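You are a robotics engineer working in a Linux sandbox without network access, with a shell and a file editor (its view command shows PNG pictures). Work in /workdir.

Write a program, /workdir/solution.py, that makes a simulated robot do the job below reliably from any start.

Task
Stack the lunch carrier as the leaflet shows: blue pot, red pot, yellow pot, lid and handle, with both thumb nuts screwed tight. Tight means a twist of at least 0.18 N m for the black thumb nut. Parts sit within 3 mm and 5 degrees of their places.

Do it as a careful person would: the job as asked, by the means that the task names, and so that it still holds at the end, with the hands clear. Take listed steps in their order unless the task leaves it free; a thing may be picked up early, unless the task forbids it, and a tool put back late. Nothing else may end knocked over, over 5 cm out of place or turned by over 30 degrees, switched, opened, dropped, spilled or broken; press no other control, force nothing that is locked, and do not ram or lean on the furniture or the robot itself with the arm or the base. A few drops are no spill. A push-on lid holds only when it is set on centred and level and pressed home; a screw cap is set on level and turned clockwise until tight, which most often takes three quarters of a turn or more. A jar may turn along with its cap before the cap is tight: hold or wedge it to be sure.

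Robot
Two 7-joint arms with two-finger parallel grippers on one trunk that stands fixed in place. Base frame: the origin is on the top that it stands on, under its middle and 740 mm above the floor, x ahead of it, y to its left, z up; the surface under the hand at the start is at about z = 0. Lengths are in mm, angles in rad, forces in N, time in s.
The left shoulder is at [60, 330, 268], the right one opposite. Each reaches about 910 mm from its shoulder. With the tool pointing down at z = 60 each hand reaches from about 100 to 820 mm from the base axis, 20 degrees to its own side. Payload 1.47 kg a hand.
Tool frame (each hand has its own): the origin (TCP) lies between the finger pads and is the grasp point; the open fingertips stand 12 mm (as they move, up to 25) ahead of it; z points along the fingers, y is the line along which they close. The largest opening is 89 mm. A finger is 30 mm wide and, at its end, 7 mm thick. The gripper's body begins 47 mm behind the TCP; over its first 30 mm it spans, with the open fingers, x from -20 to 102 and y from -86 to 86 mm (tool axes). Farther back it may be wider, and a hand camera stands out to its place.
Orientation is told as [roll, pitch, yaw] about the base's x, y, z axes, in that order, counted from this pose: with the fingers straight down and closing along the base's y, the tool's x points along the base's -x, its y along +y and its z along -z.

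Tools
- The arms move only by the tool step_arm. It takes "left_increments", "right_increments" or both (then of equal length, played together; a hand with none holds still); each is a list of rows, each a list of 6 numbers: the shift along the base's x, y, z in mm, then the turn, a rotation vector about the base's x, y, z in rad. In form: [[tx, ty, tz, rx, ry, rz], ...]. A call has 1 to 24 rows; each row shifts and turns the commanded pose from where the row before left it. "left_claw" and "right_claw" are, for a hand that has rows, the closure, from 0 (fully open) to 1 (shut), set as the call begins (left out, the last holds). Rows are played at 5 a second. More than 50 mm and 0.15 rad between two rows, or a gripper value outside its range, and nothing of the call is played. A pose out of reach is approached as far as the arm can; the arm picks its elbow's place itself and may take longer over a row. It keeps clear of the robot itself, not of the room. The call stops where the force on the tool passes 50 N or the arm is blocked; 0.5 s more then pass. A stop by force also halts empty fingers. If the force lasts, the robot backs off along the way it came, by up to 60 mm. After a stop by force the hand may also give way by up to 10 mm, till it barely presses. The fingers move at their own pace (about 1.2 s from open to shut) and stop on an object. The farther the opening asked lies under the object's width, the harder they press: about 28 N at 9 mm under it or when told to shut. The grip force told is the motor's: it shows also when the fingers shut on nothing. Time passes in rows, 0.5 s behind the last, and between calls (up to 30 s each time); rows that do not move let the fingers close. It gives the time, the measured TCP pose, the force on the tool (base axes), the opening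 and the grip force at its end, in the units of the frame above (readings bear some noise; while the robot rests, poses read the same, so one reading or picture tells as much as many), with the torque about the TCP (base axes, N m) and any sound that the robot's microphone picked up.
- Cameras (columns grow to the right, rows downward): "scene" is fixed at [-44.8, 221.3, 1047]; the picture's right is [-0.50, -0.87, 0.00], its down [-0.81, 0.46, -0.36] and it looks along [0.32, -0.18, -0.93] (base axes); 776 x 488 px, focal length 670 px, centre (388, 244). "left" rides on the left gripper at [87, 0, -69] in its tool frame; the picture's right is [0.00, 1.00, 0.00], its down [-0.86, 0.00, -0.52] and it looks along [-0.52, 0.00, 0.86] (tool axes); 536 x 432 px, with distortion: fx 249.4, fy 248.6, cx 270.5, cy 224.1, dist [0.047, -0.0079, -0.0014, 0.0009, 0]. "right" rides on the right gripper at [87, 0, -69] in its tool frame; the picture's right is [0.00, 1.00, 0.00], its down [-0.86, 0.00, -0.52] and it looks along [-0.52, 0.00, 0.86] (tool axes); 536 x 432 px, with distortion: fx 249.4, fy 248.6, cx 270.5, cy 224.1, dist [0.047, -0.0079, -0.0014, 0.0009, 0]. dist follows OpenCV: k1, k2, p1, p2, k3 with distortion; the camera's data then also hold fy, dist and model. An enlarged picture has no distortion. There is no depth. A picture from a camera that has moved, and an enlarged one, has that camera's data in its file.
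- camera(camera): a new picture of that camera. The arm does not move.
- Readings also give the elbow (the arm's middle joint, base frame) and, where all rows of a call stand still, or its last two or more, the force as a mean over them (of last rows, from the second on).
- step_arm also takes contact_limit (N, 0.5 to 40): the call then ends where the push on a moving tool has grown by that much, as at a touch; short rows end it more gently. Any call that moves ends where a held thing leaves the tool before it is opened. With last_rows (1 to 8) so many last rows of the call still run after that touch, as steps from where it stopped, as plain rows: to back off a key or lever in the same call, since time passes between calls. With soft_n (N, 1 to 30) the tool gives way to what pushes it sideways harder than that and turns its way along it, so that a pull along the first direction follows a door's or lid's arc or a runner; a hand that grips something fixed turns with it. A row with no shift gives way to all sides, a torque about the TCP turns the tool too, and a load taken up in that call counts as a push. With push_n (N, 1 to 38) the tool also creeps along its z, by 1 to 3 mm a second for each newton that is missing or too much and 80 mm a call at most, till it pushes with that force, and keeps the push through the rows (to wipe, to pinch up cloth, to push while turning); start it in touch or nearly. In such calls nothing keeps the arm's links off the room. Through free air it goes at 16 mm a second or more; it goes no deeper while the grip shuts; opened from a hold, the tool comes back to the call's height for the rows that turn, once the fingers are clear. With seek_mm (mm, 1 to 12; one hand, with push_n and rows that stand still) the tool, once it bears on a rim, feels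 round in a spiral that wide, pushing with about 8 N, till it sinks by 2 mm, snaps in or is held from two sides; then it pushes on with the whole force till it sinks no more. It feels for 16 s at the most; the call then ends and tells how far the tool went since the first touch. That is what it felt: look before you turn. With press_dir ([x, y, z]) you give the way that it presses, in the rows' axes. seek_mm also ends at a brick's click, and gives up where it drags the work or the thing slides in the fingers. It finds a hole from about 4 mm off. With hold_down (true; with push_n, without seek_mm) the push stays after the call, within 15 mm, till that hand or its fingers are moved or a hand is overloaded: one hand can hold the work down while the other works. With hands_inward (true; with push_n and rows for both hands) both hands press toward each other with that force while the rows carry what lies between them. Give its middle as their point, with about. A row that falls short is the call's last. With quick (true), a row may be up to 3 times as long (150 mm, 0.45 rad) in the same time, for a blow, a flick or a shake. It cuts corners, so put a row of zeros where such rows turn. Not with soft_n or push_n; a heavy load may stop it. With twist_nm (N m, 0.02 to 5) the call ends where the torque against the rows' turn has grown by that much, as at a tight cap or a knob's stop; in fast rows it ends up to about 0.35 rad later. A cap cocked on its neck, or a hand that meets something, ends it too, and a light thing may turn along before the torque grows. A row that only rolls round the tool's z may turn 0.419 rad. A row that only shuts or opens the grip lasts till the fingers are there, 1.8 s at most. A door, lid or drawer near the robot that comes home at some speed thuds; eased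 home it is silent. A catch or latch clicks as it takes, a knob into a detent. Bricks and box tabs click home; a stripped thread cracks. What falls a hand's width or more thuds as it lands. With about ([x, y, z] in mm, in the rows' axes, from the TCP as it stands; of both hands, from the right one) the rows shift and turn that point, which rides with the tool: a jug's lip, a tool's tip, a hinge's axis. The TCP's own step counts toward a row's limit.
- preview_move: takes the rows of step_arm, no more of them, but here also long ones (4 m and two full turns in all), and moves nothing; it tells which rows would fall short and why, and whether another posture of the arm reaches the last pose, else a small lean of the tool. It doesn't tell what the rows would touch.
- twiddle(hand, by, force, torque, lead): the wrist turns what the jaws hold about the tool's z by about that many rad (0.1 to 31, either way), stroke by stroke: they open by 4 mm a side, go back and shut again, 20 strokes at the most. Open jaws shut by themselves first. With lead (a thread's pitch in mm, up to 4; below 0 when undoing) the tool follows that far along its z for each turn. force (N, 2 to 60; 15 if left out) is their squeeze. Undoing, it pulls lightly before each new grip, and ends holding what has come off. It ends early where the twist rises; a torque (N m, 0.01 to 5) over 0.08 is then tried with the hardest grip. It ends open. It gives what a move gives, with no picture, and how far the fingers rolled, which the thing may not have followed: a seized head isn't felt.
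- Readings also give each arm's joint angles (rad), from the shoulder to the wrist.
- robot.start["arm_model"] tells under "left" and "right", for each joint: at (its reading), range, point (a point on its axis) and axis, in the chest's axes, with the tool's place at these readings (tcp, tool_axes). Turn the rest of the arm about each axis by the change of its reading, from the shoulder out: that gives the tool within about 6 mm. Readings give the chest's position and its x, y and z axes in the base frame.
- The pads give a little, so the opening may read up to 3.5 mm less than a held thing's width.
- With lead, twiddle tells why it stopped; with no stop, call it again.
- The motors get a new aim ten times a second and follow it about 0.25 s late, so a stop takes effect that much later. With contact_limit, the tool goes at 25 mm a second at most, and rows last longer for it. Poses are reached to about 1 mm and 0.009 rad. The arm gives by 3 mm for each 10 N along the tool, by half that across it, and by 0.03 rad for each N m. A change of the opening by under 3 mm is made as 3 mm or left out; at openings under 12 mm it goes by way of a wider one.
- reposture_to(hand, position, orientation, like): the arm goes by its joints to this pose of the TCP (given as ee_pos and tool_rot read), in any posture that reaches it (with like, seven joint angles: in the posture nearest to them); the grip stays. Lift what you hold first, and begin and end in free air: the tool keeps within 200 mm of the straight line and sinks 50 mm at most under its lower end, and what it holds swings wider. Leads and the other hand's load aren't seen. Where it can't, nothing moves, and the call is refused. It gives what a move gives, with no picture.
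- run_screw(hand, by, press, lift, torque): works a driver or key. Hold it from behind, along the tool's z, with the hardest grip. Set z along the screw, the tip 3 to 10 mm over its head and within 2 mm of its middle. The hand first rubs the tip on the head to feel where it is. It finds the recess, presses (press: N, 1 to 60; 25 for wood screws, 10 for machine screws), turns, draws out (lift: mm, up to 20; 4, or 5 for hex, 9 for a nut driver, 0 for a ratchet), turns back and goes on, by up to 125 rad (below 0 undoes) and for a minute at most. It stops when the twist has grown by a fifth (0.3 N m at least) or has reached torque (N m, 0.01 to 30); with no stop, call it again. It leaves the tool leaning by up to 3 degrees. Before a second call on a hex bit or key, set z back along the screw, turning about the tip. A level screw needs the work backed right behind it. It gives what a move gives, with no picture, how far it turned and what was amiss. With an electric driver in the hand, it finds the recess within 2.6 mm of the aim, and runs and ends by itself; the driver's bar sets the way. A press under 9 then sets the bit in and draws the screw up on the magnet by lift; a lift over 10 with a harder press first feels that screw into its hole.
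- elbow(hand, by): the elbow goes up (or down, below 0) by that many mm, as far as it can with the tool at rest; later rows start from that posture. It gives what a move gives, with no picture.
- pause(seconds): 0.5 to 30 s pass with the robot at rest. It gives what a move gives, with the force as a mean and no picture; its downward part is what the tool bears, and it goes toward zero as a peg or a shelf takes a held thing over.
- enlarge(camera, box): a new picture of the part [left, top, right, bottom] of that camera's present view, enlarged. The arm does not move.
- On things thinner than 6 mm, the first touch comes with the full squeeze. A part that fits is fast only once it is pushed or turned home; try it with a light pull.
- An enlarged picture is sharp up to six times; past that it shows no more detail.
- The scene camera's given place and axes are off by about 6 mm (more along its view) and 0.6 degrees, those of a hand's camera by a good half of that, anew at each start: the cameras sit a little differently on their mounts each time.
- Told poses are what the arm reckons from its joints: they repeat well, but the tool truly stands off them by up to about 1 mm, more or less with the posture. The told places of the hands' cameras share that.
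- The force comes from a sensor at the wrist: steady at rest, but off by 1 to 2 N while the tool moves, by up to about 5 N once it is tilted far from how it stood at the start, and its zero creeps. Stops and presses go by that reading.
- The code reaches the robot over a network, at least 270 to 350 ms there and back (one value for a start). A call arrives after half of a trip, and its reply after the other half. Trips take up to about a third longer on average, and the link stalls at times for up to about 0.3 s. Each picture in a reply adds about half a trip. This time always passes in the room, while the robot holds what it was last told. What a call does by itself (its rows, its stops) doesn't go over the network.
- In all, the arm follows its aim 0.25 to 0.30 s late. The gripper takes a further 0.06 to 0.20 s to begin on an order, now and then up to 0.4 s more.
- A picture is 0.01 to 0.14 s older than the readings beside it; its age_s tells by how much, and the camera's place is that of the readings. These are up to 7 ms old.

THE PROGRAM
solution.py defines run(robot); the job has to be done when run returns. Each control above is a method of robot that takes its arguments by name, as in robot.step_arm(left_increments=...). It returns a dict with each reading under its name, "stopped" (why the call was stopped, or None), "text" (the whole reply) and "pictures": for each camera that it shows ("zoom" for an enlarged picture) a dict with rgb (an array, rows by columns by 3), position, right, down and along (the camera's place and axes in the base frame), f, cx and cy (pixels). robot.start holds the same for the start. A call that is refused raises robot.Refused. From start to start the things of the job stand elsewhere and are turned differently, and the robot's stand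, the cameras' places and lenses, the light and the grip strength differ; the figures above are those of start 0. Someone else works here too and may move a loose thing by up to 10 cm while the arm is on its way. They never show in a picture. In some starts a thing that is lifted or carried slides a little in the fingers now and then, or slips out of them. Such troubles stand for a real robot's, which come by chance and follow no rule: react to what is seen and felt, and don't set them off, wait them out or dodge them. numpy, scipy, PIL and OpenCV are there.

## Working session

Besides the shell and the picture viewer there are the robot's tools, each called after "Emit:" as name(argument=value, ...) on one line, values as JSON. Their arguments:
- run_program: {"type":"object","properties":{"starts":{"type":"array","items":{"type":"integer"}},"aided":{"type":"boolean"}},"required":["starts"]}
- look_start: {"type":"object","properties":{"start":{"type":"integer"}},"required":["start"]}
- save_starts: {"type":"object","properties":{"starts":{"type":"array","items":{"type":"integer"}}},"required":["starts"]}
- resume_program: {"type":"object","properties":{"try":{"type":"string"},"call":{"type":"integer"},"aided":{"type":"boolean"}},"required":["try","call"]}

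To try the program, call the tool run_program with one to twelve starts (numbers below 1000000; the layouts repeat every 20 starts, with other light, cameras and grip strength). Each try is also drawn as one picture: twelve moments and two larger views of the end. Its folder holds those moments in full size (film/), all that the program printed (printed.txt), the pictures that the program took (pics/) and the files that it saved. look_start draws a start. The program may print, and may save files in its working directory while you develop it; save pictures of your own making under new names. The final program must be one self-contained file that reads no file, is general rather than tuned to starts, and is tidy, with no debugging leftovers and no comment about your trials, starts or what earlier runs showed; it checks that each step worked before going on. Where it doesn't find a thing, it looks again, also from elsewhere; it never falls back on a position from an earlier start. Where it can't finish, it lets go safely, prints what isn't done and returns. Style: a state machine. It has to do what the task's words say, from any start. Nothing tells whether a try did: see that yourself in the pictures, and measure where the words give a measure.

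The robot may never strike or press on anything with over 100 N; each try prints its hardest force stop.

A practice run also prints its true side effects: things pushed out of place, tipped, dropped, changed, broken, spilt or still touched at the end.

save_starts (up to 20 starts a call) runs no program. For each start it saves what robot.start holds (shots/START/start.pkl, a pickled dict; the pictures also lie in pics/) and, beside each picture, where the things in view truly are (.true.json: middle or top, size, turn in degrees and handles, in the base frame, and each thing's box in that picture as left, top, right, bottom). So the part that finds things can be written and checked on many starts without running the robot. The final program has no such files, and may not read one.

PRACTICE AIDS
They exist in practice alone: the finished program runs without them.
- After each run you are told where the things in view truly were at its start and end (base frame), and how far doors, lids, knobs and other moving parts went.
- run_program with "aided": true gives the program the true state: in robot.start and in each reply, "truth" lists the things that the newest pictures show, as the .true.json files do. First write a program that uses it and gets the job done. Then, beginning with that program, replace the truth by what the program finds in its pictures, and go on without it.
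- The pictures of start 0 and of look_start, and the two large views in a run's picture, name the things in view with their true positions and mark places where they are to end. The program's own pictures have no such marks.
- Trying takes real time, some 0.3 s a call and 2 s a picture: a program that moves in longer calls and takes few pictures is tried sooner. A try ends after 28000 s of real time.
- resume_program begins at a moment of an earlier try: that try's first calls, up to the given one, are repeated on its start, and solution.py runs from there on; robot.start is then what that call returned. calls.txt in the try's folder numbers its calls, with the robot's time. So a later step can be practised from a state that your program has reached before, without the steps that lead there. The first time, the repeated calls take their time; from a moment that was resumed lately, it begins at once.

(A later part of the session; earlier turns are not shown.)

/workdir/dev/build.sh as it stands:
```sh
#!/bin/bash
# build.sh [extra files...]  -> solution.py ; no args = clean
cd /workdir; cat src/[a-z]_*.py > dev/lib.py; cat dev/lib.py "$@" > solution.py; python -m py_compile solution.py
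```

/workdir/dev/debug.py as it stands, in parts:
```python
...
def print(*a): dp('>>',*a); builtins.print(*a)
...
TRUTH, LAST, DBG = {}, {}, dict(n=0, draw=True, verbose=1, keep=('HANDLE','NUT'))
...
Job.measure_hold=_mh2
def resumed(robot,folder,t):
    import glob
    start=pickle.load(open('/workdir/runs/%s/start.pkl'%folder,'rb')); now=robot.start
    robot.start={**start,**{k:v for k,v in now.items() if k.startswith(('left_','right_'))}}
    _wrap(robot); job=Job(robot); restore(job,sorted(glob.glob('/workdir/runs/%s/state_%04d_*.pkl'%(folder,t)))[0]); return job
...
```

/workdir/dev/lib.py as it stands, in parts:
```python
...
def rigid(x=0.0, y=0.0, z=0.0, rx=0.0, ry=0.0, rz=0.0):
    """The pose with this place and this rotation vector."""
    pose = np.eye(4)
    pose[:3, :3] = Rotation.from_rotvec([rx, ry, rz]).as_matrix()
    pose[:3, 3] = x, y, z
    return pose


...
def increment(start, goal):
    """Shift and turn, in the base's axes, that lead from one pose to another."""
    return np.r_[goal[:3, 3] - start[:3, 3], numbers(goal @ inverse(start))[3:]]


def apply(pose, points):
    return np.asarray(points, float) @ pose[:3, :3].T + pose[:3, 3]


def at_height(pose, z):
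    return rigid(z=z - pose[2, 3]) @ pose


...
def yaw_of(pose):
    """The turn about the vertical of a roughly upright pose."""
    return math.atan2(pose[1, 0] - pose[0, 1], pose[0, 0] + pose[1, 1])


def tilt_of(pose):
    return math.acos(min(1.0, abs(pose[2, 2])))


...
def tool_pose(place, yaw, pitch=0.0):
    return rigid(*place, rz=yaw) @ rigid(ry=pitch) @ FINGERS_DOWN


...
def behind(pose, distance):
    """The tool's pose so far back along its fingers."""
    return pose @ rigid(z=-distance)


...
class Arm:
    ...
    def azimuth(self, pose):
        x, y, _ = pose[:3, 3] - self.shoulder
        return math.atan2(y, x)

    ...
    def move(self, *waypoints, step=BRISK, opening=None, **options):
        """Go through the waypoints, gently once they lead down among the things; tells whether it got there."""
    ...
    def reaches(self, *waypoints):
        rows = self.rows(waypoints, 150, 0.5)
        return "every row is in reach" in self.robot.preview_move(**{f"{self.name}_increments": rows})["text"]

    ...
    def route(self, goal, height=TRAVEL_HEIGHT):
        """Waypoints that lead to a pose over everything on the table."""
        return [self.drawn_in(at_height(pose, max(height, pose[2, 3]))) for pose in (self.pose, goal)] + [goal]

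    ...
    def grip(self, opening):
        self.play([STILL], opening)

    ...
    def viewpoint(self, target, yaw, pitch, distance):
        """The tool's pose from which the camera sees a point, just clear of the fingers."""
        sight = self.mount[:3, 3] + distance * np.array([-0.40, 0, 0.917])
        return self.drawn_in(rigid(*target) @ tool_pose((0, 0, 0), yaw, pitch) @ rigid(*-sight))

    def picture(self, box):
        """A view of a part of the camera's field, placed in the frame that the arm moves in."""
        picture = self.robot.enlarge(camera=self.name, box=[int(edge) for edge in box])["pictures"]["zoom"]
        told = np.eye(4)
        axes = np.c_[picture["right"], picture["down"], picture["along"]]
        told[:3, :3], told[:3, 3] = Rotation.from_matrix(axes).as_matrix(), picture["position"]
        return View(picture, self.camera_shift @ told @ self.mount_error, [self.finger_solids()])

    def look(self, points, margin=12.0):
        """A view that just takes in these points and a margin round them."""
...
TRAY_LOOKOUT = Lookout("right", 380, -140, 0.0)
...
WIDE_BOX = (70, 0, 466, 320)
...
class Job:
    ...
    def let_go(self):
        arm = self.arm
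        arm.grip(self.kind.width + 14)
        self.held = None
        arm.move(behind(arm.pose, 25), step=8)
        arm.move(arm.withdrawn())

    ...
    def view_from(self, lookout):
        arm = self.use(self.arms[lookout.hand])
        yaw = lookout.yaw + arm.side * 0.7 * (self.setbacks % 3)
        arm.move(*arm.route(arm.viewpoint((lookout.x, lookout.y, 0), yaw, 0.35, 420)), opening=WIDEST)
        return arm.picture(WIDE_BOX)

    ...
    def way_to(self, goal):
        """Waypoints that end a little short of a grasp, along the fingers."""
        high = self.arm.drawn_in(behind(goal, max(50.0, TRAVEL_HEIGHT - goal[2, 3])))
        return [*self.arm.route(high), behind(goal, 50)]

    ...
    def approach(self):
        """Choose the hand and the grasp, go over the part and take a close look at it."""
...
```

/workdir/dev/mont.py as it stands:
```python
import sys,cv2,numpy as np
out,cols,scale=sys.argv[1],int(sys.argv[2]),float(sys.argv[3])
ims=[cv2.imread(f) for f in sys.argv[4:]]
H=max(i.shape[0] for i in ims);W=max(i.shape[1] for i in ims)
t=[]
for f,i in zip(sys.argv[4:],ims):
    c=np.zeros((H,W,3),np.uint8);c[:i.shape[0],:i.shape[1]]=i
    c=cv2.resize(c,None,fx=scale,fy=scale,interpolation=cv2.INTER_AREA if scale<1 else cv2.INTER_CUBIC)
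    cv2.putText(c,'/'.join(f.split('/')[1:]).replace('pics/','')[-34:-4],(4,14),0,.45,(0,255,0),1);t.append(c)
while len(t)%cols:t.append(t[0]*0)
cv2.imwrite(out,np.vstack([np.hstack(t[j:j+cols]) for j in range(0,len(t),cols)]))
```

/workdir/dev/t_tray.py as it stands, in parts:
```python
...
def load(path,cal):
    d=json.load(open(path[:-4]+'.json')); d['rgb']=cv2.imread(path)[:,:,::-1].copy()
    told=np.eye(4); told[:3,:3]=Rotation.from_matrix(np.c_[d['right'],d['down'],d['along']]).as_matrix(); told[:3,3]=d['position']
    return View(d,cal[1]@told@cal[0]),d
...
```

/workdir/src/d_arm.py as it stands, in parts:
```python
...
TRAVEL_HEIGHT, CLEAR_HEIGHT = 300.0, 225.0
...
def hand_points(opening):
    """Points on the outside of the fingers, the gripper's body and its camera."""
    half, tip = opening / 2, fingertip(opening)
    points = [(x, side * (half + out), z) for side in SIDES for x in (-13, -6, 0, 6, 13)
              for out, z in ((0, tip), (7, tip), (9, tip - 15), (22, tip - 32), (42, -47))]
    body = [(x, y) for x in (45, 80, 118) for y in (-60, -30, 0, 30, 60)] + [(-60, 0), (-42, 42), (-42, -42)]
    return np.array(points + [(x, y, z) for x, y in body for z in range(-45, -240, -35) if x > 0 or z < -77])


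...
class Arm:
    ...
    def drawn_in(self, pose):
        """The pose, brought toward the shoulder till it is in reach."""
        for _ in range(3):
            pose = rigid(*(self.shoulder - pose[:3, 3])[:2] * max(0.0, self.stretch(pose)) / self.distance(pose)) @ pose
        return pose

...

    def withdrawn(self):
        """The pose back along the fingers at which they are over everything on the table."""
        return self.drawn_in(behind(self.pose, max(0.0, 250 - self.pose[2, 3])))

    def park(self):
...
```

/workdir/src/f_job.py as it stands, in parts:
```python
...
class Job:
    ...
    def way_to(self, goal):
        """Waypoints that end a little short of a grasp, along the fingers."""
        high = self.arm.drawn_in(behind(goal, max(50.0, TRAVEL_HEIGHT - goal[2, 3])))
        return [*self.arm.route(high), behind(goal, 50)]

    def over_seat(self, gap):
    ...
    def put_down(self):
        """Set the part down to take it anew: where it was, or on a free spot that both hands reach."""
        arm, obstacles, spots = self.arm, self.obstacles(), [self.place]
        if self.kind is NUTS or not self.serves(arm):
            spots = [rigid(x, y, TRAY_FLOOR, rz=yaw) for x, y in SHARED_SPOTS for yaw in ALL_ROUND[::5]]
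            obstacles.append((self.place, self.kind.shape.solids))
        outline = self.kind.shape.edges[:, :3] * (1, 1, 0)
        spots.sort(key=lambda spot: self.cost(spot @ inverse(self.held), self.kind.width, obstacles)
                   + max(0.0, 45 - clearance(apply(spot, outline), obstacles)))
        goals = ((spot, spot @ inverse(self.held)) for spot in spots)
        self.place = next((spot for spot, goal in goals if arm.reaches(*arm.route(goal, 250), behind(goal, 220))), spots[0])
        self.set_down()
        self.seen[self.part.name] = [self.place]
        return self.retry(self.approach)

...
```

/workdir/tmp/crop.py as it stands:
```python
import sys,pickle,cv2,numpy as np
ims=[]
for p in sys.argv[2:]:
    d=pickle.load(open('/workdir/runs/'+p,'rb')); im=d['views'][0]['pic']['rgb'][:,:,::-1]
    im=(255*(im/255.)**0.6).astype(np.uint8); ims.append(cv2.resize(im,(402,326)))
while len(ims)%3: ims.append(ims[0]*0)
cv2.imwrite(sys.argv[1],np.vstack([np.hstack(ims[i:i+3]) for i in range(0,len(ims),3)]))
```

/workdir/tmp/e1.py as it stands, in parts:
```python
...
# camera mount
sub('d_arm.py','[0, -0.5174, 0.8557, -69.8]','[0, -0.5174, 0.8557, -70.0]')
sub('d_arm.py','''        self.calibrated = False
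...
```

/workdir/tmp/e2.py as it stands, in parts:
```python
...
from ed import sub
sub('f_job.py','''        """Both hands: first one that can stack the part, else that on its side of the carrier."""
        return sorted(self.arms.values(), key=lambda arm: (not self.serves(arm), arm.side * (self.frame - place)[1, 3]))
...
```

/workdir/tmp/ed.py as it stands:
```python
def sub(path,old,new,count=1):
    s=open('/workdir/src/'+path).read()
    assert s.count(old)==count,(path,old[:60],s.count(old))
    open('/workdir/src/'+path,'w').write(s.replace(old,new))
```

```bash
cd /workdir && awk '/315s aim yellow/{p=1} /search lid/{exit} p' runs/023_start43/dbg.txt | cut -c1-190 | head -60; for s in 40 41 43 45 49 51 53 54 56 57 58 59; do echo -n "$s: "; grep -h "grip_force" runs/023_start$s/text.txt | awk '$2>5{print int($2+0.5)}' | sort -n | uniq -c | sort -rn | head -3 | tr '\n' ' '; echo; done
```

```text
315s aim yellow pot
   extra {'left hand out of reach, approached as far as the arm can': 'row 1'}
   m31 carrier [378.3 108.6   0.7]/79.2/t0.2 sc 0.53 n 489  
   m32 POT [378.7 112.9 189.1]/-105.4/t12.8 sc 0.28 n 152  
   m33 POT [361.2 113.1 151.5]/-103.2/t21.7 sc 0.64 n 185  
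   slid [ -0.9  20.5  27.1 -21.5   0.6   2.3] held [ -1.2 -29.4  81.9] open 6.5
   m34 FRAME [379.2 108.1   0.6]/79.4/t0.0 sc 0.46 n 259 [0.49, 0.39] 
   ! step_arm stopped in row 3 (left hand): the held thing left the tool;  [317.3, 115.5, 213.6] [0.5, -1.4, 0.8] 0.0
   true frame [379,109,88]/-101/t0 part [380,108,139]/80/t20
>> yellow pot: the hand did not get where it was to go
336s recover yellow pot
340s inspect yellow pot
   m35 POT [378.6 104.7 106.1]/-100.5/t14.6 sc 0.30 n 270  
   true frame [379,109,88]/-101/t0 part [380,108,139]/80/t20
344s search yellow pot
>> yellow pot: it is not to be seen
398s recover yellow pot
   extra {'left hand out of reach, approached as far as the arm can': 'row 1'}
408s inspect yellow pot
   m36 POT [378.  100.6 119. ]/-100.4/t20.4 sc 0.64 n 277  
   true frame [379,109,88]/-101/t0 part [380,108,139]/80/t20
413s approach yellow pot
   m37 POT [378.9 100.  119.2]/-100.2/t20.3 sc 0.62 n 195  
   true frame [379,109,88]/-101/t0 part [380,108,139]/80/t20
426s pick yellow pot
   m38 POT [366.1 103.3 134.6]/-103.8/t24.8 sc 0.62 n 180  
   slid [  0.4 -11.6  21.2  14.7   0.1   1. ] held [ 0.2 41.8 70.6] open 7.6
435s aim yellow pot
   true frame [379,111,97]/-92/t13 part [372,110,154]/79/t25
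435s put_down yellow pot
   ! step_arm stopped in row 9 (right hand): the force on the tool changed [325.7, 130.0, 187.6] [1.3, 2.6, -3.2] 6.5
>> yellow pot: something is in the way of setting it down
441s recover yellow pot
   m39 POT [383.8 104.2 214.3]/-98.3/t16.2 sc 0.70 n 181  
   slid [ 4.4  5.2 -3.  -5.6  5.   0.2] held [ 4.6 47.  67.6] open 6.5
444s aim yellow pot
   extra {'right hand out of reach, approached as far as the arm can': 'row 1'}
   m40 carrier [374.2 119.7   1.1]/72.3/t0.4 sc 0.49 n 469  
   m41 POT [373.  121.7 179.7]/-107.6/t0.8 sc 0.69 n 181  
   slid [ 0.5  0.3 -0.2 -0.2  0.1 -0. ] held [ 5.1 47.3 67.4] open 6.5
   m42 FRAME [372.7 119.5   0.9]/72.4/t0.0 sc 0.46 n 295 [0.51, 0.39] 
   m43 POT [372.9 118.7 153. ]/-107.6/t0.2 sc 0.69 n 183  
   slid [ 0.7 -0.8 -0.3 -0.  -0.  -0. ] held [ 5.8 46.5 67.1] open 6.5
   true frame [372,120,88]/-108/t0 part [372,118,174]/72/t0
461s thread yellow pot
464s lower yellow pot
   ! step_arm stopped in row 10 (right hand): the force on the tool change [319.2, 135.7, 146.7] [-0.3, -0.1, -2.3] 6.1
   m44 POT [373.9 118.3  87.9]/-107.6/t1.2 sc 0.66 n 179  
   slid [-0.8  1.4 -0.5 -1.3  0.1  0.1] held [ 5.  47.9 66.6] open 6.1
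476s inspect yellow pot
   m45 POT [373.1 118.5  86.3]/-107.5/t0.5 sc 0.59 n 248  
   true frame [372,120,88]/-108/t0 part [372,119,108]/72/t0
40:     164 28      12 27       2 29 
41:     182 28      13 27       4 29 
43:     174 24      12 23       3 25 
45:     181 24       7 18       6 25 
49:     168 28      15 27       7 23 
51:     160 25      13 24       3 26 
53:     157 28      10 27       2 29 
54:     116 27      11 26       5 28 
56:     157 25      11 24       5 26 
57:      91 25      10 24       3 26 
58:     147 26      19 25       9 27 
59:     174 25      10 24       6 26 
```

```bash
cd /workdir && grep -h "slid" runs/023_start43/dbg.txt | head -20 | cut -c1-120; awk '$1>50 && $1<62 || $1>200 && $1<208|| $1>312 && $1<335' runs/023_start43/log.txt | cut -c1-220
```

```text
   slid [-0.   3.3  4.7 -5.   0.1 -0.3] held [  0.1 -50.4  55.1] open 6.5
   slid [-0.2 -0.1  0.3 -0.1 -0.  -0. ] held [ -0.2 -50.5  55.4] open 6.5
   slid [-0.1  0.1 -0.3  0.1  0.1 -0. ] held [ -0.3 -50.4  55.1] open 6.5
   slid [ 0.4  0.2 -0.2 -0.   0.1  0.1] held [  0.1 -50.2  54.9] open 6.5
   slid [ 0.1 -3.7  5.4  5.1  0.1 -0.3] held [-0.1 50.3 54.4] open 6.8
   slid [-0.6 -3.1  4.6  4.5  0.1  0.2] held [-0.4 50.5 54.4] open 6.8
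   slid [ 0.5  0.3  0.1  0.1 -0.1 -0.1] held [ 0.  50.8 54.5] open 6.8
   slid [-0.2 -0.5 -0.5 -0.   0.   0.1] held [-0.2 50.3 54. ] open 6.8
   slid [ 0.2 -0.1  0.  -0.   0.1 -0.1] held [-0.  50.2 54. ] open 6.8
   slid [-0.4  3.7  5.  -4.7  0.2 -0. ] held [ -0.4 -49.9  54.8] open 6.5
   slid [ -0.9  20.5  27.1 -21.5   0.6   2.3] held [ -1.2 -29.4  81.9] open 6.5
   slid [  0.4 -11.6  21.2  14.7   0.1   1. ] held [ 0.2 41.8 70.6] open 7.6
   slid [ 4.4  5.2 -3.  -5.6  5.   0.2] held [ 4.6 47.  67.6] open 6.5
   slid [ 0.5  0.3 -0.2 -0.2  0.1 -0. ] held [ 5.1 47.3 67.4] open 6.5
   slid [ 0.7 -0.8 -0.3 -0.  -0.  -0. ] held [ 5.8 46.5 67.1] open 6.5
   slid [-0.8  1.4 -0.5 -1.3  0.1  0.1] held [ 5.  47.9 66.6] open 6.1
   slid [-0.5 -0.5  0.5  0.1 -0.2 -0. ] held [-0.6  0.1 42.7] open 25.6
   slid [ 0.2  0.1 -0.1  0.   0.1  0. ] held [-0.4  0.3 42.6] open 25.6
   slid [-0.2 -0.1 -0.2  0.  -0.1 -0. ] held [-0.6  0.2 42.4] open 25.6
   slid [-0.1 -0.2  0.2  0.2 -0.2 -0. ] held [-0.8  0.  42.6] open 25.6
50.5 step_arm l n4 {'contact_limit': 8, 'left_claw': 0.73} | [375.0, 356.8, 105.1] [0.002, -0.002, 1.554] F[0.1, 0.1, -0.4] T[0.0, 0.02, 0.0] op23.8 q3 -0.48 q7 -1.49 
53.3 step_arm l n1 {'contact_limit': 8} | [375.1, 355.7, 84.2] [0.003, -0.002, 1.554] F[0.0, 0.3, -0.3] T[-0.04, 0.0, 0.0] op23.8 q3 -0.49 q7 -1.50 
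56.1 step_arm l n10 {'contact_limit': 3} | [375.9, 355.4, 56.1] [0.002, -0.002, 1.554] F[0.2, 0.1, -0.3] T[-0.01, 0.05, 0.0] op23.8 q3 -0.52 q7 -1.54 
57.8 step_arm l n1 {'left_claw': 1.0} | [375.9, 355.3, 56.1] [0.002, -0.002, 1.554] F[0.4, 0.1, -0.2] T[-0.05, 0.03, -0.02] op6.5 q3 -0.52 q7 -1.54 
59.9 step_arm l n5 {} | [375.2, 356.7, 90.4] [0.0, 0.004, 1.555] F[0.0, 0.1, -0.4] T[0.0, 0.0, -0.01] op0.0 q3 -0.49 q7 -1.51 stopped in row 5 (left hand): the held thing left the tool; the commanded pose is now the meas
61.3 step_arm l n1 {'left_claw': 0.77} | [375.0, 356.5, 90.3] [0.0, 0.004, 1.553] F[0.0, 0.1, -0.5] T[-0.01, 0.0, -0.01] op20.9 q3 -0.49 q7 -1.51 
201.4 step_arm r n1 {'right_claw': 1.0} | [384.8, -132.6, 54.7] [-0.003, -0.001, -1.53] F[0.5, -0.2, 0.1] T[0.01, -0.01, 0.02] op6.8 q3 0.57 q7 -1.02 
203.2 step_arm r n5 {} | [384.2, -132.9, 90.2] [-0.005, 0.005, -1.531] F[0.2, 0.1, -2.8] T[-0.02, 0.16, 0.02] op6.8 q3 0.57 q7 -1.12 
206.1 step_arm r n13 {} | [384.0, -132.9, 249.4] [0.002, 0.005, -1.531] F[-0.3, -0.4, -0.4] T[0.04, -0.05, 0.02] op0.0 q3 0.50 q7 -1.23 stopped in row 5 (right hand): the held thing left the tool; the commanded pose is n
207.5 step_arm r n1 {'right_claw': 0.77} | [384.5, -133.0, 248.9] [0.0, 0.005, -1.531] F[0.0, 0.5, -0.6] T[-0.08, 0.0, 0.02] op20.9 q3 0.50 q7 -1.23 
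313.4 step_arm l n1 {'left_claw': 1.0} | [336.6, 356.7, 56.2] [-0.002, 0.002, -1.581] F[-0.4, -0.4, -0.1] T[0.04, 0.02, 0.0] op6.5 q3 0.81 q7 1.11 
315.3 step_arm l n5 {} | [337.7, 356.6, 91.9] [0.004, 0.002, -1.59] F[0.0, 0.0, -3.0] T[-0.01, -0.12, 0.0] op6.5 q3 0.73 q7 1.08 
318.1 elbow l n0 {'hand': 'left', 'by': 400} | [337.6, 356.3, 91.0] [0.002, 0.002, -1.59] F[0.0, 0.0, -2.6] T[0.01, -0.12, 0.0] op6.5 q3 0.32 q7 1.30 
323.9 step_arm l n24 {} | [405.3, 163.5, 331.0] [-0.063, -0.004, 2.217] F[0.3, -0.3, -2.5] T[-0.06, 0.12, -0.01] op6.1 q3 0.19 q7 -0.49 
326.2 step_arm l n7 {} | [428.5, 99.8, 330.8] [-0.082, -0.002, 1.395] F[-0.1, -0.4, -2.4] T[0.07, 0.09, 0.01] op6.1 q3 0.16 q7 -1.20 
330.2 step_arm l n6 {} | [325.8, 118.3, 230.8] [-0.079, -0.001, 1.388] F[0.4, -0.5, -2.4] T[0.09, 0.15, 0.0] op6.5 q3 0.21 q7 -1.14 
```

```bash
cd /workdir && awk '$1>521 && $1<541' runs/023_start59/log.txt | cut -c1-260; awk '$1>470 && $1<487' runs/023_start58/log.txt | cut -c1-260; grep -n "stopped in row 9 (right" runs/023_start59/text.txt | head -3 | cut -c1-400; grep -n "stopped in row 8 (right" runs/023_start58/text.txt | cut -c1-400;  python tmp/crop.py tmp/a.png 023_start59/m059_NUT.pkl 023_start59/m060_NUT.pkl 023_start58/m050_NUT.pkl
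```

```text
525.9 step_arm r n6 {'right_claw': 0.6} | [202.8, -168.1, 256.0] [0.002, 0.0, 0.071] F[0.4, -0.2, -0.1] T[0.03, 0.07, 0.0] op35.7 q3 0.37 q7 -2.75 
533.8 step_arm r n4 {'contact_limit': 8, 'right_claw': 0.6} | [203.0, -169.0, 80.9] [0.002, 0.002, 0.071] F[0.1, -0.2, 0.0] T[0.03, 0.03, 0.0] op35.7 q3 0.62 q7 -2.77 
537.1 step_arm r n1 {'contact_limit': 8} | [201.7, -167.7, 56.2] [0.0, 0.002, 0.08] F[0.3, 0.0, 0.0] T[0.0, 0.05, -0.01] op35.7 q3 0.20 q7 -2.49 
539.9 step_arm r n10 {'contact_limit': 3} | [203.4, -168.5, 37.5] [0.0, 0.002, 0.079] F[0.4, -0.6, 0.8] T[-0.01, 0.04, -0.01] op35.7 q3 0.20 q7 -2.50 stopped in row 9 (right hand): the force on the tool changed by as much as was asked; the commanded pose now l
473.2 step_arm r n10 {'right_claw': 0.6} | [320.2, -154.0, 257.1] [-0.003, 0.005, -1.571] F[0.1, -0.1, 0.5] T[0.01, -0.01, 0.02] op36.4 q3 0.53 q7 -1.30 
481.1 step_arm r n4 {'contact_limit': 8, 'right_claw': 0.6} | [319.4, -154.2, 81.5] [-0.003, 0.005, -1.571] F[-0.1, 0.0, 0.3] T[-0.01, -0.02, 0.0] op36.4 q3 0.74 q7 -1.25 
483.7 step_arm r n1 {'contact_limit': 8} | [320.0, -154.8, 62.3] [-0.002, -0.007, -1.58] F[-0.1, 0.0, 0.1] T[-0.01, -0.01, 0.01] op36.4 q3 0.78 q7 -1.20 
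486.1 step_arm r n10 {'contact_limit': 3} | [320.3, -154.8, 44.2] [0.002, 0.0, -1.571] F[0.0, 0.0, 1.2] T[-0.01, -0.02, 0.01] op36.4 q3 0.81 q7 -1.16 stopped in row 8 (right hand): the force on the tool changed by as much as was asked; the commanded pose now l
3452:stopped in row 9 (right hand): the force on the tool changed by as much as was asked; the commanded pose now lies on the row's line, as far along as the tool got
3136:stopped in row 8 (right hand): the force on the tool changed by as much as was asked; the commanded pose now lies on the row's line, as far along as the tool got
```

View /workdir/tmp/a.png

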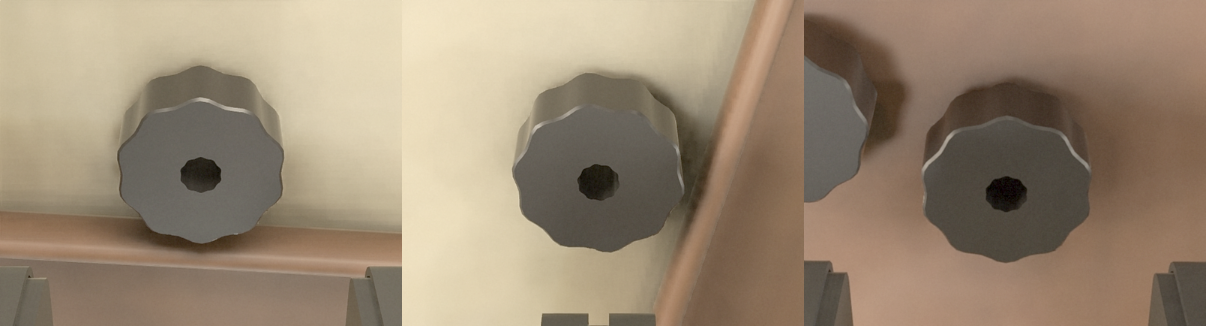

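```bash
cd /workdir && cat > tmp/t_seen.py <<'EOF'
import sys,glob,pickle; sys.path.insert(0,'/workdir/dev')
from lib import *
np.set_printoptions(precision=0,suppress=True,linewidth=200)
for f in sorted(glob.glob('/workdir/runs/023_start*')):
    st=[s for s in sorted(glob.glob(f+'/state_*approach.pkl')) if pickle.load(open(s,'rb'))['stacked']==5]
    for s in st[:2]:
        k=pickle.load(open(s,'rb'))
        m=sorted(glob.glob(f+'/m*_HANDLE.pkl')); t=[(x['centre'][:2],x['yaw']) for x in pickle.load(open(m[0],'rb'))['truth'] if 'tray' in x['name'] and x['centre'][1]<0][0]
        print(s[18:-13],t,[(p[:3,3],round(math.degrees(yaw_of(p)))) for p in k['seen'].get('tray',[])],[p[:3,3] for p in k['seen']['nut']])
EOF
python tmp/t_seen.py
```

```text
start40/state_0451 ([355.0, -87.0], -91.0) [(array([355., -86.,   1.]), -1)] [array([ 288., -125.,   -2.]), array([ 185., -162.,    2.])]
start40/state_0501 ([355.0, -87.0], -91.0) [(array([355., -86.,   1.]), -1)] [array([340., -70.,   5.])]
start41/state_0448 ([370.0, -65.0], -90.0) [(array([371., -65.,   2.]), 0)] [array([ 345., -212.,    6.])]
start41/state_0484 ([370.0, -65.0], -90.0) [(array([371., -65.,   0.]), 0)] [array([131., -81.,   1.]), array([ 381., -250.,    2.])]
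start43/state_0621 ([367.0, -163.0], -88.0) [(array([ 367., -164.,   -0.]), 2)] [array([ 295., -198.,   -0.])]
start45/state_0525 ([360.0, -124.0], -86.0) [(array([ 360., -124.,    0.]), 4)] [array([  81., -115.,    2.])]
start45/state_0574 ([360.0, -124.0], -86.0) [(array([ 360., -124.,    0.]), 4)] [array([280., -70.,   5.])]
start49/state_0442 ([320.0, -165.0], -90.0) [(array([ 321., -165.,    0.]), 0)] [array([  76., -234.,    2.]), array([ 190., -274.,    5.])]
start49/state_0493 ([320.0, -165.0], -90.0) [(array([ 321., -165.,    0.]), 0)] [array([ 280., -110.,    5.])]
start51/state_0493 ([370.0, -115.0], -90.0) [(array([ 371., -115.,    1.]), 0)] [array([  61., -174.,    2.]), array([ 141., -133.,    1.])]
start51/state_0542 ([370.0, -115.0], -90.0) [(array([ 371., -115.,    1.]), 0)] [array([310., -70.,   5.])]
start53/state_0437 ([370.0, -115.0], -90.0) [(array([ 372., -116.,   -1.]), 0)] [array([  77., -196.,    1.]), array([ 155., -154.,    4.])]
start53/state_0497 ([370.0, -115.0], -90.0) [(array([ 372., -116.,   -1.]), 0)] [array([310., -70.,   5.])]
start54/state_0538 ([370.0, -115.0], -90.0) [(array([ 372., -115.,    2.]), 0)] [array([ 163., -170.,    2.]), array([ 316., -263.,    1.])]
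start54/state_0588 ([370.0, -115.0], -90.0) [(array([ 372., -115.,    2.]), 0)] [array([310., -70.,   5.])]
start56/state_0429 ([320.0, -115.0], -90.0) [(array([ 320., -116.,    0.]), 0)] [array([ 291., -153.,    1.]), array([ 144., -112.,    2.])]
start57/state_0455 ([370.0, -165.0], -90.0) [(array([ 370., -165.,    1.]), 0)] [array([ 192., -204.,    6.]), array([ 266., -250.,    5.])]
start57/state_0476 ([370.0, -165.0], -90.0) [(array([ 370., -165.,    1.]), 0)] [array([ 266., -250.,    4.]), array([ 192., -203.,    5.])]
start58/state_0436 ([370.0, -115.0], -90.0) [(array([ 372., -115.,    1.]), 0)] [array([ 265., -207.,    2.]), array([ 319., -155.,    2.])]
start58/state_0467 ([370.0, -115.0], -90.0) [(array([ 372., -115.,    1.]), 0)] [array([ 320., -154.,    4.])]
start59/state_0520 ([370.0, -115.0], -90.0) [(array([ 373., -114.,    1.]), 0)] [array([ 349., -163.,    4.]), array([ 202., -168.,    3.])]
start59/state_0547 ([370.0, -115.0], -90.0) [(array([ 373., -115.,    1.]), 0)] [array([ 204., -168.,    2.]), array([ 349., -163.,    4.])]
```

```bash
cd /workdir && ls runs/023_start54/film | head -20; python dev/mont.py tmp/a.png 2 0.8 start0/pics/000_scene.png $(ls runs/023_start54/film/* | tail -3)
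```

```text
00_0s.png
01_43s.png
02_95s.png
03_143s.png
04_226s.png
05_323s.png
06_505s.png
07_707s.png
08_876s.png
09_1026s.png
10_1262s.png
11_1414s.png
```

View /workdir/tmp/a.png

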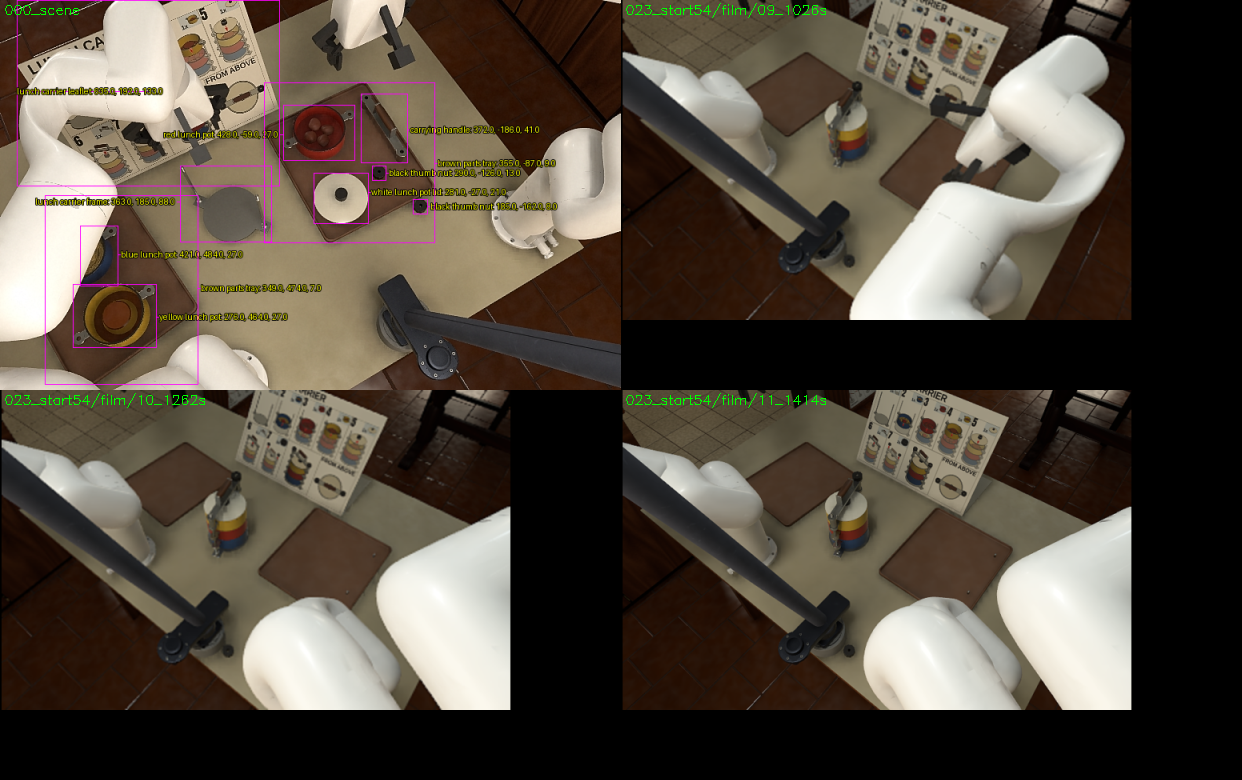

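```bash
cd /workdir && awk '$2>715 && $2<735' runs/023_start41/calls.txt | cut -c1-80; cat > dev/x_flip.py <<'EOF'

def run(robot):
    job=resumed(robot,'023_start41',723); arm=job.arm; shots=[]
    def nut():
        arm.picture(WIDE_BOX)
        t=[t for t in TRUTH['now'] if 'nut' in t['name'] and t['centre'][2]<100][0]
        print(t); return t
    def shoot(tag,view):
        shots.append(dict(tag=tag,pic=view.pic,cam=view.camera,block=view.blockers,truth=TRUTH['now'])); pickle.dump(shots,open('shots.pkl','wb'))
    def survey(tag,c):
        shoot(tag+'wide',job.view_from(TRAY_LOOKOUT)); shoot(tag+'zoom',arm.look(np.array([c]),30))
    def hold(c,yaw,pitch,xc,d): return tool_pose(c,yaw,pitch)@rigid(-xc,0,d-24.3)
    def flip(tag,c,yaw,p1,xc,d,c2,yaw2,p2):
        g=hold(c,yaw,p1,xc,d); print('reach',arm.reaches(*job.way_to(g),g))
        print(arm.move(*job.way_to(g),opening=38)); shoot(tag+'close',arm.look(np.array([c]),28))
        arm.move(behind(g,25)); print(arm.move(g,step=3,contact_limit=3),increment(arm.pose,g)); arm.grip(0); print('open',arm.opening)
        arm.move(rigid(z=15)@g,behind(rigid(z=15)@g,20),step=8); shoot(tag+'held',arm.look(apply(arm.pose,[[xc,0,24]]),25))
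        g=hold(c2,yaw2,p2,xc,d); print('reach',arm.reaches(*arm.route(g,150)))
        print(arm.move(*arm.route(rigid(z=20)@g,150))); print(arm.move(rigid(z=-10)@g,step=1.5,contact_limit=2.5),increment(arm.pose,g),arm.opening)
        shoot(tag+'down',arm.look(apply(arm.pose,[[xc,0,24]]),25))
        job.let_go(); return nut()
    survey('inv',(380,-252,7)); t=nut()
    az=arm.azimuth(rigid(*t['centre']))
    t=flip('f1',(*t['centre'][:2],5.7),az+math.pi,1.0,-10.5,0.9,(340,-100,18.8),0.0,-0.45)
    survey('side',t['centre'])
    c=np.array(t['centre'])+(-1.8,0,0)*np.array([-1,0,0])
    for yaw in (1.5,-1.5): 
        arm.move(*arm.route(arm.viewpoint(c,yaw,0.2,250))); shoot('side%d'%yaw,arm.look(np.array([c]),28))
    t=flip('f2',(c[0],c[1],18.2),math.pi,-0.4,-6,3,(340,-100,17),az+math.pi,0.85)
    survey('up',t['centre'])
EOF
dev/build.sh dev/debug.py dev/x_flip.py
```

```text
322 716.1 s step_arm
323 717.6 s step_arm
324 719.3 s step_arm
325 720.5 s step_arm
326 722.7 s step_arm
327 723.1 s enlarge
328 725.7 s enlarge
329 729.6 s step_arm
330 730.0 s enlarge
331 734.4 s step_arm
```

Emit:
resume_program(try="023_start41", call=326, aided=true)

```text
start 41: the program crashed; ended at 723 s after 0 calls; force stops 0; side effects: none; picture: runs/024_start41/film.png
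truly, at the start (base frame, mm): lunch carrier frame middle [400.0, 204.0, 88.0], turned 168.0 degrees; blue lunch pot middle [429.0, 459.0, 27.0], turned -85.0 degrees; red lunch pot middle [443.0, -35.0, 27.0], turned -90.0 degrees; yellow lunch pot middle [284.0, 447.0, 27.0], turned -85.0 degrees; white lunch pot lid middle [295.0, -7.0, 21.0], turned -90.0 degrees; carrying handle middle [390.0, -163.0, 41.0], turned 0.0 degrees; black thumb nut middle [344.0, -213.0, 8.0], turned -23.0 degrees; black thumb nut middle [130.0, -80.0, 8.0], turned 19.0 degrees; lunch carrier leaflet middle [635.0, 195.0, 133.0], turned -90.0 degrees; brown parts tray middle [370.0, -65.0, 9.0], turned -90.0 degrees; brown parts tray middle [356.0, 453.0, 7.0], turned -85.0 degrees
truly, at the end (base frame, mm): lunch carrier frame middle [392.0, 207.0, 88.0], turned 165.0 degrees; blue lunch pot middle [393.0, 207.0, 28.0], turned 165.0 degrees; red lunch pot middle [392.0, 208.0, 68.0], turned -15.0 degrees; yellow lunch pot middle [392.0, 206.0, 108.0], turned 165.0 degrees; white lunch pot lid middle [391.0, 206.0, 140.0], turned -81.0 degrees; carrying handle middle [391.0, 207.0, 162.0], turned 166.0 degrees; black thumb nut middle [380.0, -252.0, 8.0], turned 117.0 degrees; black thumb nut middle [321.0, 226.0, 169.0], turned 56.0 degrees; brown parts tray middle [356.0, 453.0, 7.0], turned -85.0 degrees; lunch carrier leaflet middle [635.0, 195.0, 133.0], turned -90.0 degrees; brown parts tray middle [370.0, -65.0, 9.0], turned -90.0 degrees
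Traceback (most recent call last):
  File "solution.py", line 1434, in run
    job=resumed(robot,'023_start41',723); arm=job.arm; shots=[]
  File "solution.py", line 1423, in resumed
    _wrap(robot); job=Job(robot); restore(job,sorted(glob.glob('/workdir/runs/%s/state_%04d_*.pkl'%(folder,t)))[0]); return job
                                              ~~~~~~~~~~~~~~~~~~~~~~~~~~~~~~~~~~~~~~~~~~~~~~~~~~~~~~~~~~~~~~~~~^^^
IndexError: list index out of range
```

```bash
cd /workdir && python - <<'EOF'
s=open('/workdir/dev/debug.py').read()
s=s.replace("sorted(glob.glob('/workdir/runs/%s/state_%04d_*.pkl'%(folder,t)))[0]","min(sorted(glob.glob('/workdir/runs/%s/state_*_%s.pkl'%(folder,name))),key=lambda p:abs(int(p.split('state_')[1][:4])-t))").replace("def resumed(robot,folder,t):","def resumed(robot,folder,t,name='*'):")
open('/workdir/dev/debug.py','w').write(s)
EOF
ls runs/023_start41/state_072*; dev/build.sh dev/debug.py dev/x_flip.py
```

```text
runs/023_start41/state_0720_inspect_nut.pkl
runs/023_start41/state_0722_search.pkl
runs/023_start41/state_0729_approach.pkl
```

Emit:
resume_program(try="023_start41", call=326, aided=true)

```text
start 41: the program ran to its end; ended at 882 s after 61 calls; force stops 0; side effects: none; picture: runs/025_start41/film.png
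truly, at the start (base frame, mm): lunch carrier frame middle [400.0, 204.0, 88.0], turned 168.0 degrees; blue lunch pot middle [429.0, 459.0, 27.0], turned -85.0 degrees; red lunch pot middle [443.0, -35.0, 27.0], turned -90.0 degrees; yellow lunch pot middle [284.0, 447.0, 27.0], turned -85.0 degrees; white lunch pot lid middle [295.0, -7.0, 21.0], turned -90.0 degrees; carrying handle middle [390.0, -163.0, 41.0], turned 0.0 degrees; black thumb nut middle [344.0, -213.0, 8.0], turned -23.0 degrees; black thumb nut middle [130.0, -80.0, 8.0], turned 19.0 degrees; lunch carrier leaflet middle [635.0, 195.0, 133.0], turned -90.0 degrees; brown parts tray middle [370.0, -65.0, 9.0], turned -90.0 degrees; brown parts tray middle [356.0, 453.0, 7.0], turned -85.0 degrees
truly, at the end (base frame, mm): 
{'name': 'black thumb nut', 'centre': [380.0, -252.0, 8.0], 'size': [28.0, 28.0, 15.0], 'yaw': 117.0, 'tilt': 180, 'foot_top_z': [0.0, 15.0]}
reach False
False
False [ 162.6   18.9 -259.     0.1   -0.1   -0.6]
open 0.0
reach True
True
False [-0.6  0.5  1.9 -0.   0.   0. ] 0.0
{'name': 'black thumb nut', 'centre': [380.0, -252.0, 8.0], 'size': [28.0, 28.0, 15.0], 'yaw': 117.0, 'tilt': 180, 'foot_top_z': [0.0, 15.0]}
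reach True
True
True [-0.2 -0.5  0.4 -0.  -0.   0. ]
open 0.0
reach True
True
False [-0.1  0.4  3.3  0.   0.  -0. ] 0.0
{'name': 'black thumb nut', 'centre': [379.0, -250.0, 8.0], 'size': [28.0, 28.0, 15.0], 'yaw': 120.0, 'tilt': 180, 'foot_top_z': [0.0, 15.0]}
```

```bash
cd /workdir && grep -v extra runs/025_start41/dbg.txt | grep '!' | cut -c1-200; grep extra runs/025_start41/dbg.txt | cut -c1-250 | head -5; cat > dev/x_reach.py <<'EOF'

def run(robot):
    job=resumed(robot,'023_start41',723); arm=job.arm; job.view_from(TRAY_LOOKOUT)
    def why(g):
        b=behind(g,50); hi=at_height(b,200)
        rows=arm.rows([*arm.route(hi),b,g],150,0.5); t=robot.preview_move(right_increments=rows)['text']
        if 'every row is in reach' in t: return '#'
        open('why.txt','a').write(t+'\n\n')
        return 'p' if 'nother posture' in t and 'reaches' in t else '.'
    for x,y in ((380,-252),(340,-100),(450,-30),(200,-150),(6,-69)):
        for pitch in (-0.45,0.5,0.85,1.0):
            az=arm.azimuth(rigid(x,y))
            builtins.print((x,y),'%5.2f'%pitch,''.join(why(tool_pose((x,y,8),az+k*math.tau/12,pitch)@rigid(z=-24)) for k in range(12)))
EOF
dev/build.sh dev/debug.py dev/x_reach.py
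```

```text
   ! step_arm stopped in row 17 (right hand): the force on the tool change [321.0, -100.5, 33.4] [0.5, 0.2, 0.3] 0.0
   ! step_arm stopped in row 3 (right hand): the held thing left the tool; [395.4, -252.0, 52.0] [0.4, 0.1, 0.1] 0.0
   ! step_arm stopped in row 19 (right hand): the force on the tool change [328.4, -103.3, 32.3] [0.1, 0.1, 0.4] 0.0
   extra {'right hand out of reach, approached as far as the arm can': "row 19 (row 19: the arm would meet the robot's body; short by 7.0 mm and 0.07 rad)"}
   extra {'right hand out of reach, approached as far as the arm can': "row 1 (row 1: the arm would meet the robot's body; short by 34.0 mm and 0.0 rad)"}
   extra {'right hand out of reach, approached as far as the arm can': "row 1 (row 1: the arm would meet the robot's body; short by 40.0 mm and 0.087 rad)"}
   extra {'right hand out of reach, approached as far as the arm can': "row 1 (row 1: the arm would meet the robot's body; short by 42.0 mm and 0.087 rad)"}
   extra {'right hand out of reach, approached as far as the arm can': "row 2 (row 2: the arm would meet the robot's body; short by 7.0 mm and 0.017 rad)"}
```

Emit:
resume_program(try="023_start41", call=326)

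```text
start 41: the program ran to its end; ended at 821 s after 242 calls; force stops 0; side effects: none; picture: runs/026_start41/film.png
truly, at the start (base frame, mm): lunch carrier frame middle [400.0, 204.0, 88.0], turned 168.0 degrees; blue lunch pot middle [429.0, 459.0, 27.0], turned -85.0 degrees; red lunch pot middle [443.0, -35.0, 27.0], turned -90.0 degrees; yellow lunch pot middle [284.0, 447.0, 27.0], turned -85.0 degrees; white lunch pot lid middle [295.0, -7.0, 21.0], turned -90.0 degrees; carrying handle middle [390.0, -163.0, 41.0], turned 0.0 degrees; black thumb nut middle [344.0, -213.0, 8.0], turned -23.0 degrees; black thumb nut middle [130.0, -80.0, 8.0], turned 19.0 degrees; lunch carrier leaflet middle [635.0, 195.0, 133.0], turned -90.0 degrees; brown parts tray middle [370.0, -65.0, 9.0], turned -90.0 degrees; brown parts tray middle [356.0, 453.0, 7.0], turned -85.0 degrees
truly, at the end (base frame, mm): lunch carrier frame middle [392.0, 207.0, 88.0], turned 165.0 degrees; blue lunch pot middle [393.0, 207.0, 28.0], turned 165.0 degrees; red lunch pot middle [392.0, 208.0, 68.0], turned -15.0 degrees; yellow lunch pot middle [392.0, 206.0, 108.0], turned 165.0 degrees; white lunch pot lid middle [391.0, 206.0, 140.0], turned -81.0 degrees; carrying handle middle [391.0, 207.0, 162.0], turned 166.0 degrees; black thumb nut middle [380.0, -252.0, 8.0], turned 117.0 degrees; black thumb nut middle [321.0, 226.0, 169.0], turned 56.0 degrees; brown parts tray middle [370.0, -65.0, 9.0], turned -90.0 degrees; brown parts tray middle [356.0, 453.0, 7.0], turned -85.0 degrees; lunch carrier leaflet middle [635.0, 195.0, 133.0], turned -90.0 degrees
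(380, -252) -0.45 ############
(380, -252)  0.50 ############
(380, -252)  0.85 #####p.p####
(380, -252)  1.00 #####p.p####
(340, -100) -0.45 ############
(340, -100)  0.50 ############
(340, -100)  0.85 ######p#####
(340, -100)  1.00 ######pp####
(450, -30) -0.45 ############
(450, -30)  0.50 ############
(450, -30)  0.85 pp#########p
(450, -30)  1.00 ..#########.
(200, -150) -0.45 ppp########.
(200, -150)  0.50 ###ppp.p####
(200, -150)  0.85 ##ppp...####
(200, -150)  1.00 ###.pp..####
(6, -69) -0.45 p..........p
(6, -69)  0.50 .....pp.....
(6, -69)  0.85 .....p.p....
(6, -69)  1.00 .....p......
```

```bash
cd /workdir && cat > tmp/e3.py <<'EOF'
import sys; sys.path.insert(0,'/workdir/tmp')
from ed import sub
sub('d_arm.py','''    def withdrawn(self):
        """The pose back along the fingers at which they are over everything on the table."""
        return self.drawn_in(behind(self.pose, max(0.0, 250 - self.pose[2, 3])))
''','''    def over(self, pose, height):
        """The pose at this height from which the hand comes down: along its fingers, unless they lean far."""
        rise = max(0.0, height - pose[2, 3])
        return self.drawn_in(at_height(behind(pose, rise if tilt_of(pose) < 0.6 else min(rise, 50)), pose[2, 3] + rise))

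    def withdrawn(self):
        return self.over(self.pose, 250)
''')
sub('f_job.py','''        high = self.arm.drawn_in(behind(goal, max(50.0, TRAVEL_HEIGHT - goal[2, 3])))
        return [*self.arm.route(high), behind(goal, 50)]
''','''        return [*self.arm.route(self.arm.over(goal, TRAVEL_HEIGHT)), behind(goal, 50)]
''')
sub('f_job.py','arm.reaches(*arm.route(goal, 250), behind(goal, 220))','arm.reaches(*arm.route(goal, 250), arm.over(goal, 250))')
sub('d_arm.py','range(-45, -240, -35)','range(-45, -300, -35)')
EOF
python tmp/e3.py; sed -i 's/5.7),az+math.pi,1.0/5.7),az-math.pi\/2,1.0/; s/(340,-100,17),az+math.pi,0.85/(340,-100,17),az-math.pi\/3,0.85/' dev/x_flip.py; dev/build.sh dev/debug.py dev/x_flip.py; tail -12 runs/026_start41/why.txt | cut -c1-400; grep -c "nother posture" runs/026_start41/why.txt
```

```text
right hand would fall short: row 5, 6, 7, 8, 9 (row 5: the arm would meet the robot's body; short by 33.0 mm and 0.122 rad; no clear posture reaches the last pose from here; it does with the tool turned by [-0.052, 0.279, 0.436] rad about the base axes)

right hand would fall short: row 5, 6, 7, 8 (row 5: the arm would meet the robot's body; short by 60.0 mm and 0.0 rad; no clear posture reaches the last pose from here; it does with the tool turned by [-0.087, 0.105, 0.227] rad about the base axes)

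right hand would fall short: row 8 (row 8: the arm would meet the robot's body; short by 28.0 mm and 0.0 rad; no clear posture reaches the last pose from here)

right hand would fall short: row 7, 8 (row 7: the arm would meet the robot's body; short by 15.0 mm and 0.0 rad; no clear posture reaches the last pose from here)

right hand would fall short: row 6, 7, 8 (row 6: the arm would meet the robot's body; short by 23.0 mm and 0.0 rad; no clear posture reaches the last pose from here)

right hand would fall short: row 5, 6, 7, 8 (row 5: the arm would meet the robot's body; short by 93.0 mm and 0.0 rad; no clear posture reaches the last pose from here)

29
```

Emit:
resume_program(try="023_start41", call=326, aided=true)

```text
start 41: the program ran to its end; ended at 858 s after 54 calls; force stops 0; side effects: none; picture: runs/027_start41/film.png
truly, at the start (base frame, mm): lunch carrier frame middle [400.0, 204.0, 88.0], turned 168.0 degrees; blue lunch pot middle [429.0, 459.0, 27.0], turned -85.0 degrees; red lunch pot middle [443.0, -35.0, 27.0], turned -90.0 degrees; yellow lunch pot middle [284.0, 447.0, 27.0], turned -85.0 degrees; white lunch pot lid middle [295.0, -7.0, 21.0], turned -90.0 degrees; carrying handle middle [390.0, -163.0, 41.0], turned 0.0 degrees; black thumb nut middle [344.0, -213.0, 8.0], turned -23.0 degrees; black thumb nut middle [130.0, -80.0, 8.0], turned 19.0 degrees; lunch carrier leaflet middle [635.0, 195.0, 133.0], turned -90.0 degrees; brown parts tray middle [370.0, -65.0, 9.0], turned -90.0 degrees; brown parts tray middle [356.0, 453.0, 7.0], turned -85.0 degrees
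truly, at the end (base frame, mm): lunch carrier frame middle [392.0, 207.0, 88.0], turned 165.0 degrees; blue lunch pot middle [393.0, 207.0, 28.0], turned 165.0 degrees; red lunch pot middle [392.0, 208.0, 68.0], turned -15.0 degrees; yellow lunch pot middle [392.0, 206.0, 108.0], turned 165.0 degrees; white lunch pot lid middle [391.0, 206.0, 140.0], turned -81.0 degrees; carrying handle middle [391.0, 207.0, 162.0], turned 166.0 degrees; black thumb nut middle [343.0, -103.0, 13.0], turned 111.0 degrees; black thumb nut middle [321.0, 226.0, 169.0], turned 56.0 degrees; brown parts tray middle [370.0, -65.0, 9.0], turned -90.0 degrees; brown parts tray middle [356.0, 453.0, 7.0], turned -85.0 degrees; lunch carrier leaflet middle [635.0, 195.0, 133.0], turned -90.0 degrees
{'name': 'black thumb nut', 'centre': [380.0, -252.0, 8.0], 'size': [28.0, 28.0, 15.0], 'yaw': 117.0, 'tilt': 180, 'foot_top_z': [0.0, 15.0]}
reach True
True
True [-0.9 -0.5  1.   0.  -0.   0. ]
open 25.9
reach True
True
False [ 0.5 -0.6 -1.4  0.  -0.  -0. ] 25.9
{'name': 'black thumb nut', 'centre': [335.0, -99.0, 18.0], 'size': [28.0, 28.0, 15.0], 'yaw': -90.0, 'tilt': 90, 'foot_top_z': [0.0, 36.0]}
reach True
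True
True [ 0.2  0.1 -0.1 -0.  -0.   0. ]
open 25.9
reach True
True
False [-0.5 -0.2 -0.3 -0.  -0.   0. ] 25.9
{'name': 'black thumb nut', 'centre': [343.0, -103.0, 13.0], 'size': [28.0, 28.0, 15.0], 'yaw': 111.0, 'tilt': 0, 'foot_top_z': [5.0, 20.0]}
```

```bash
cd /workdir
cat > tmp/shots.py <<'EOF'
import sys,pickle,cv2,numpy as np
ims=[]
for d in pickle.load(open(sys.argv[1],'rb')):
    im=d['pic']['rgb'][:,:,::-1]; im=(255*(im/255.)**0.7).astype(np.uint8); im=cv2.resize(im,(310,250),interpolation=cv2.INTER_AREA); cv2.putText(im,d['tag'],(3,14),0,0.5,(0,255,0)); ims.append(im)
while len(ims)%4: ims.append(ims[0]*0)
cv2.imwrite('tmp/a.png',np.vstack([np.hstack(ims[i:i+4]) for i in range(0,len(ims),4)]))
EOF
python tmp/shots.py runs/027_start41/shots.pkl
```

```text
(no output)
```

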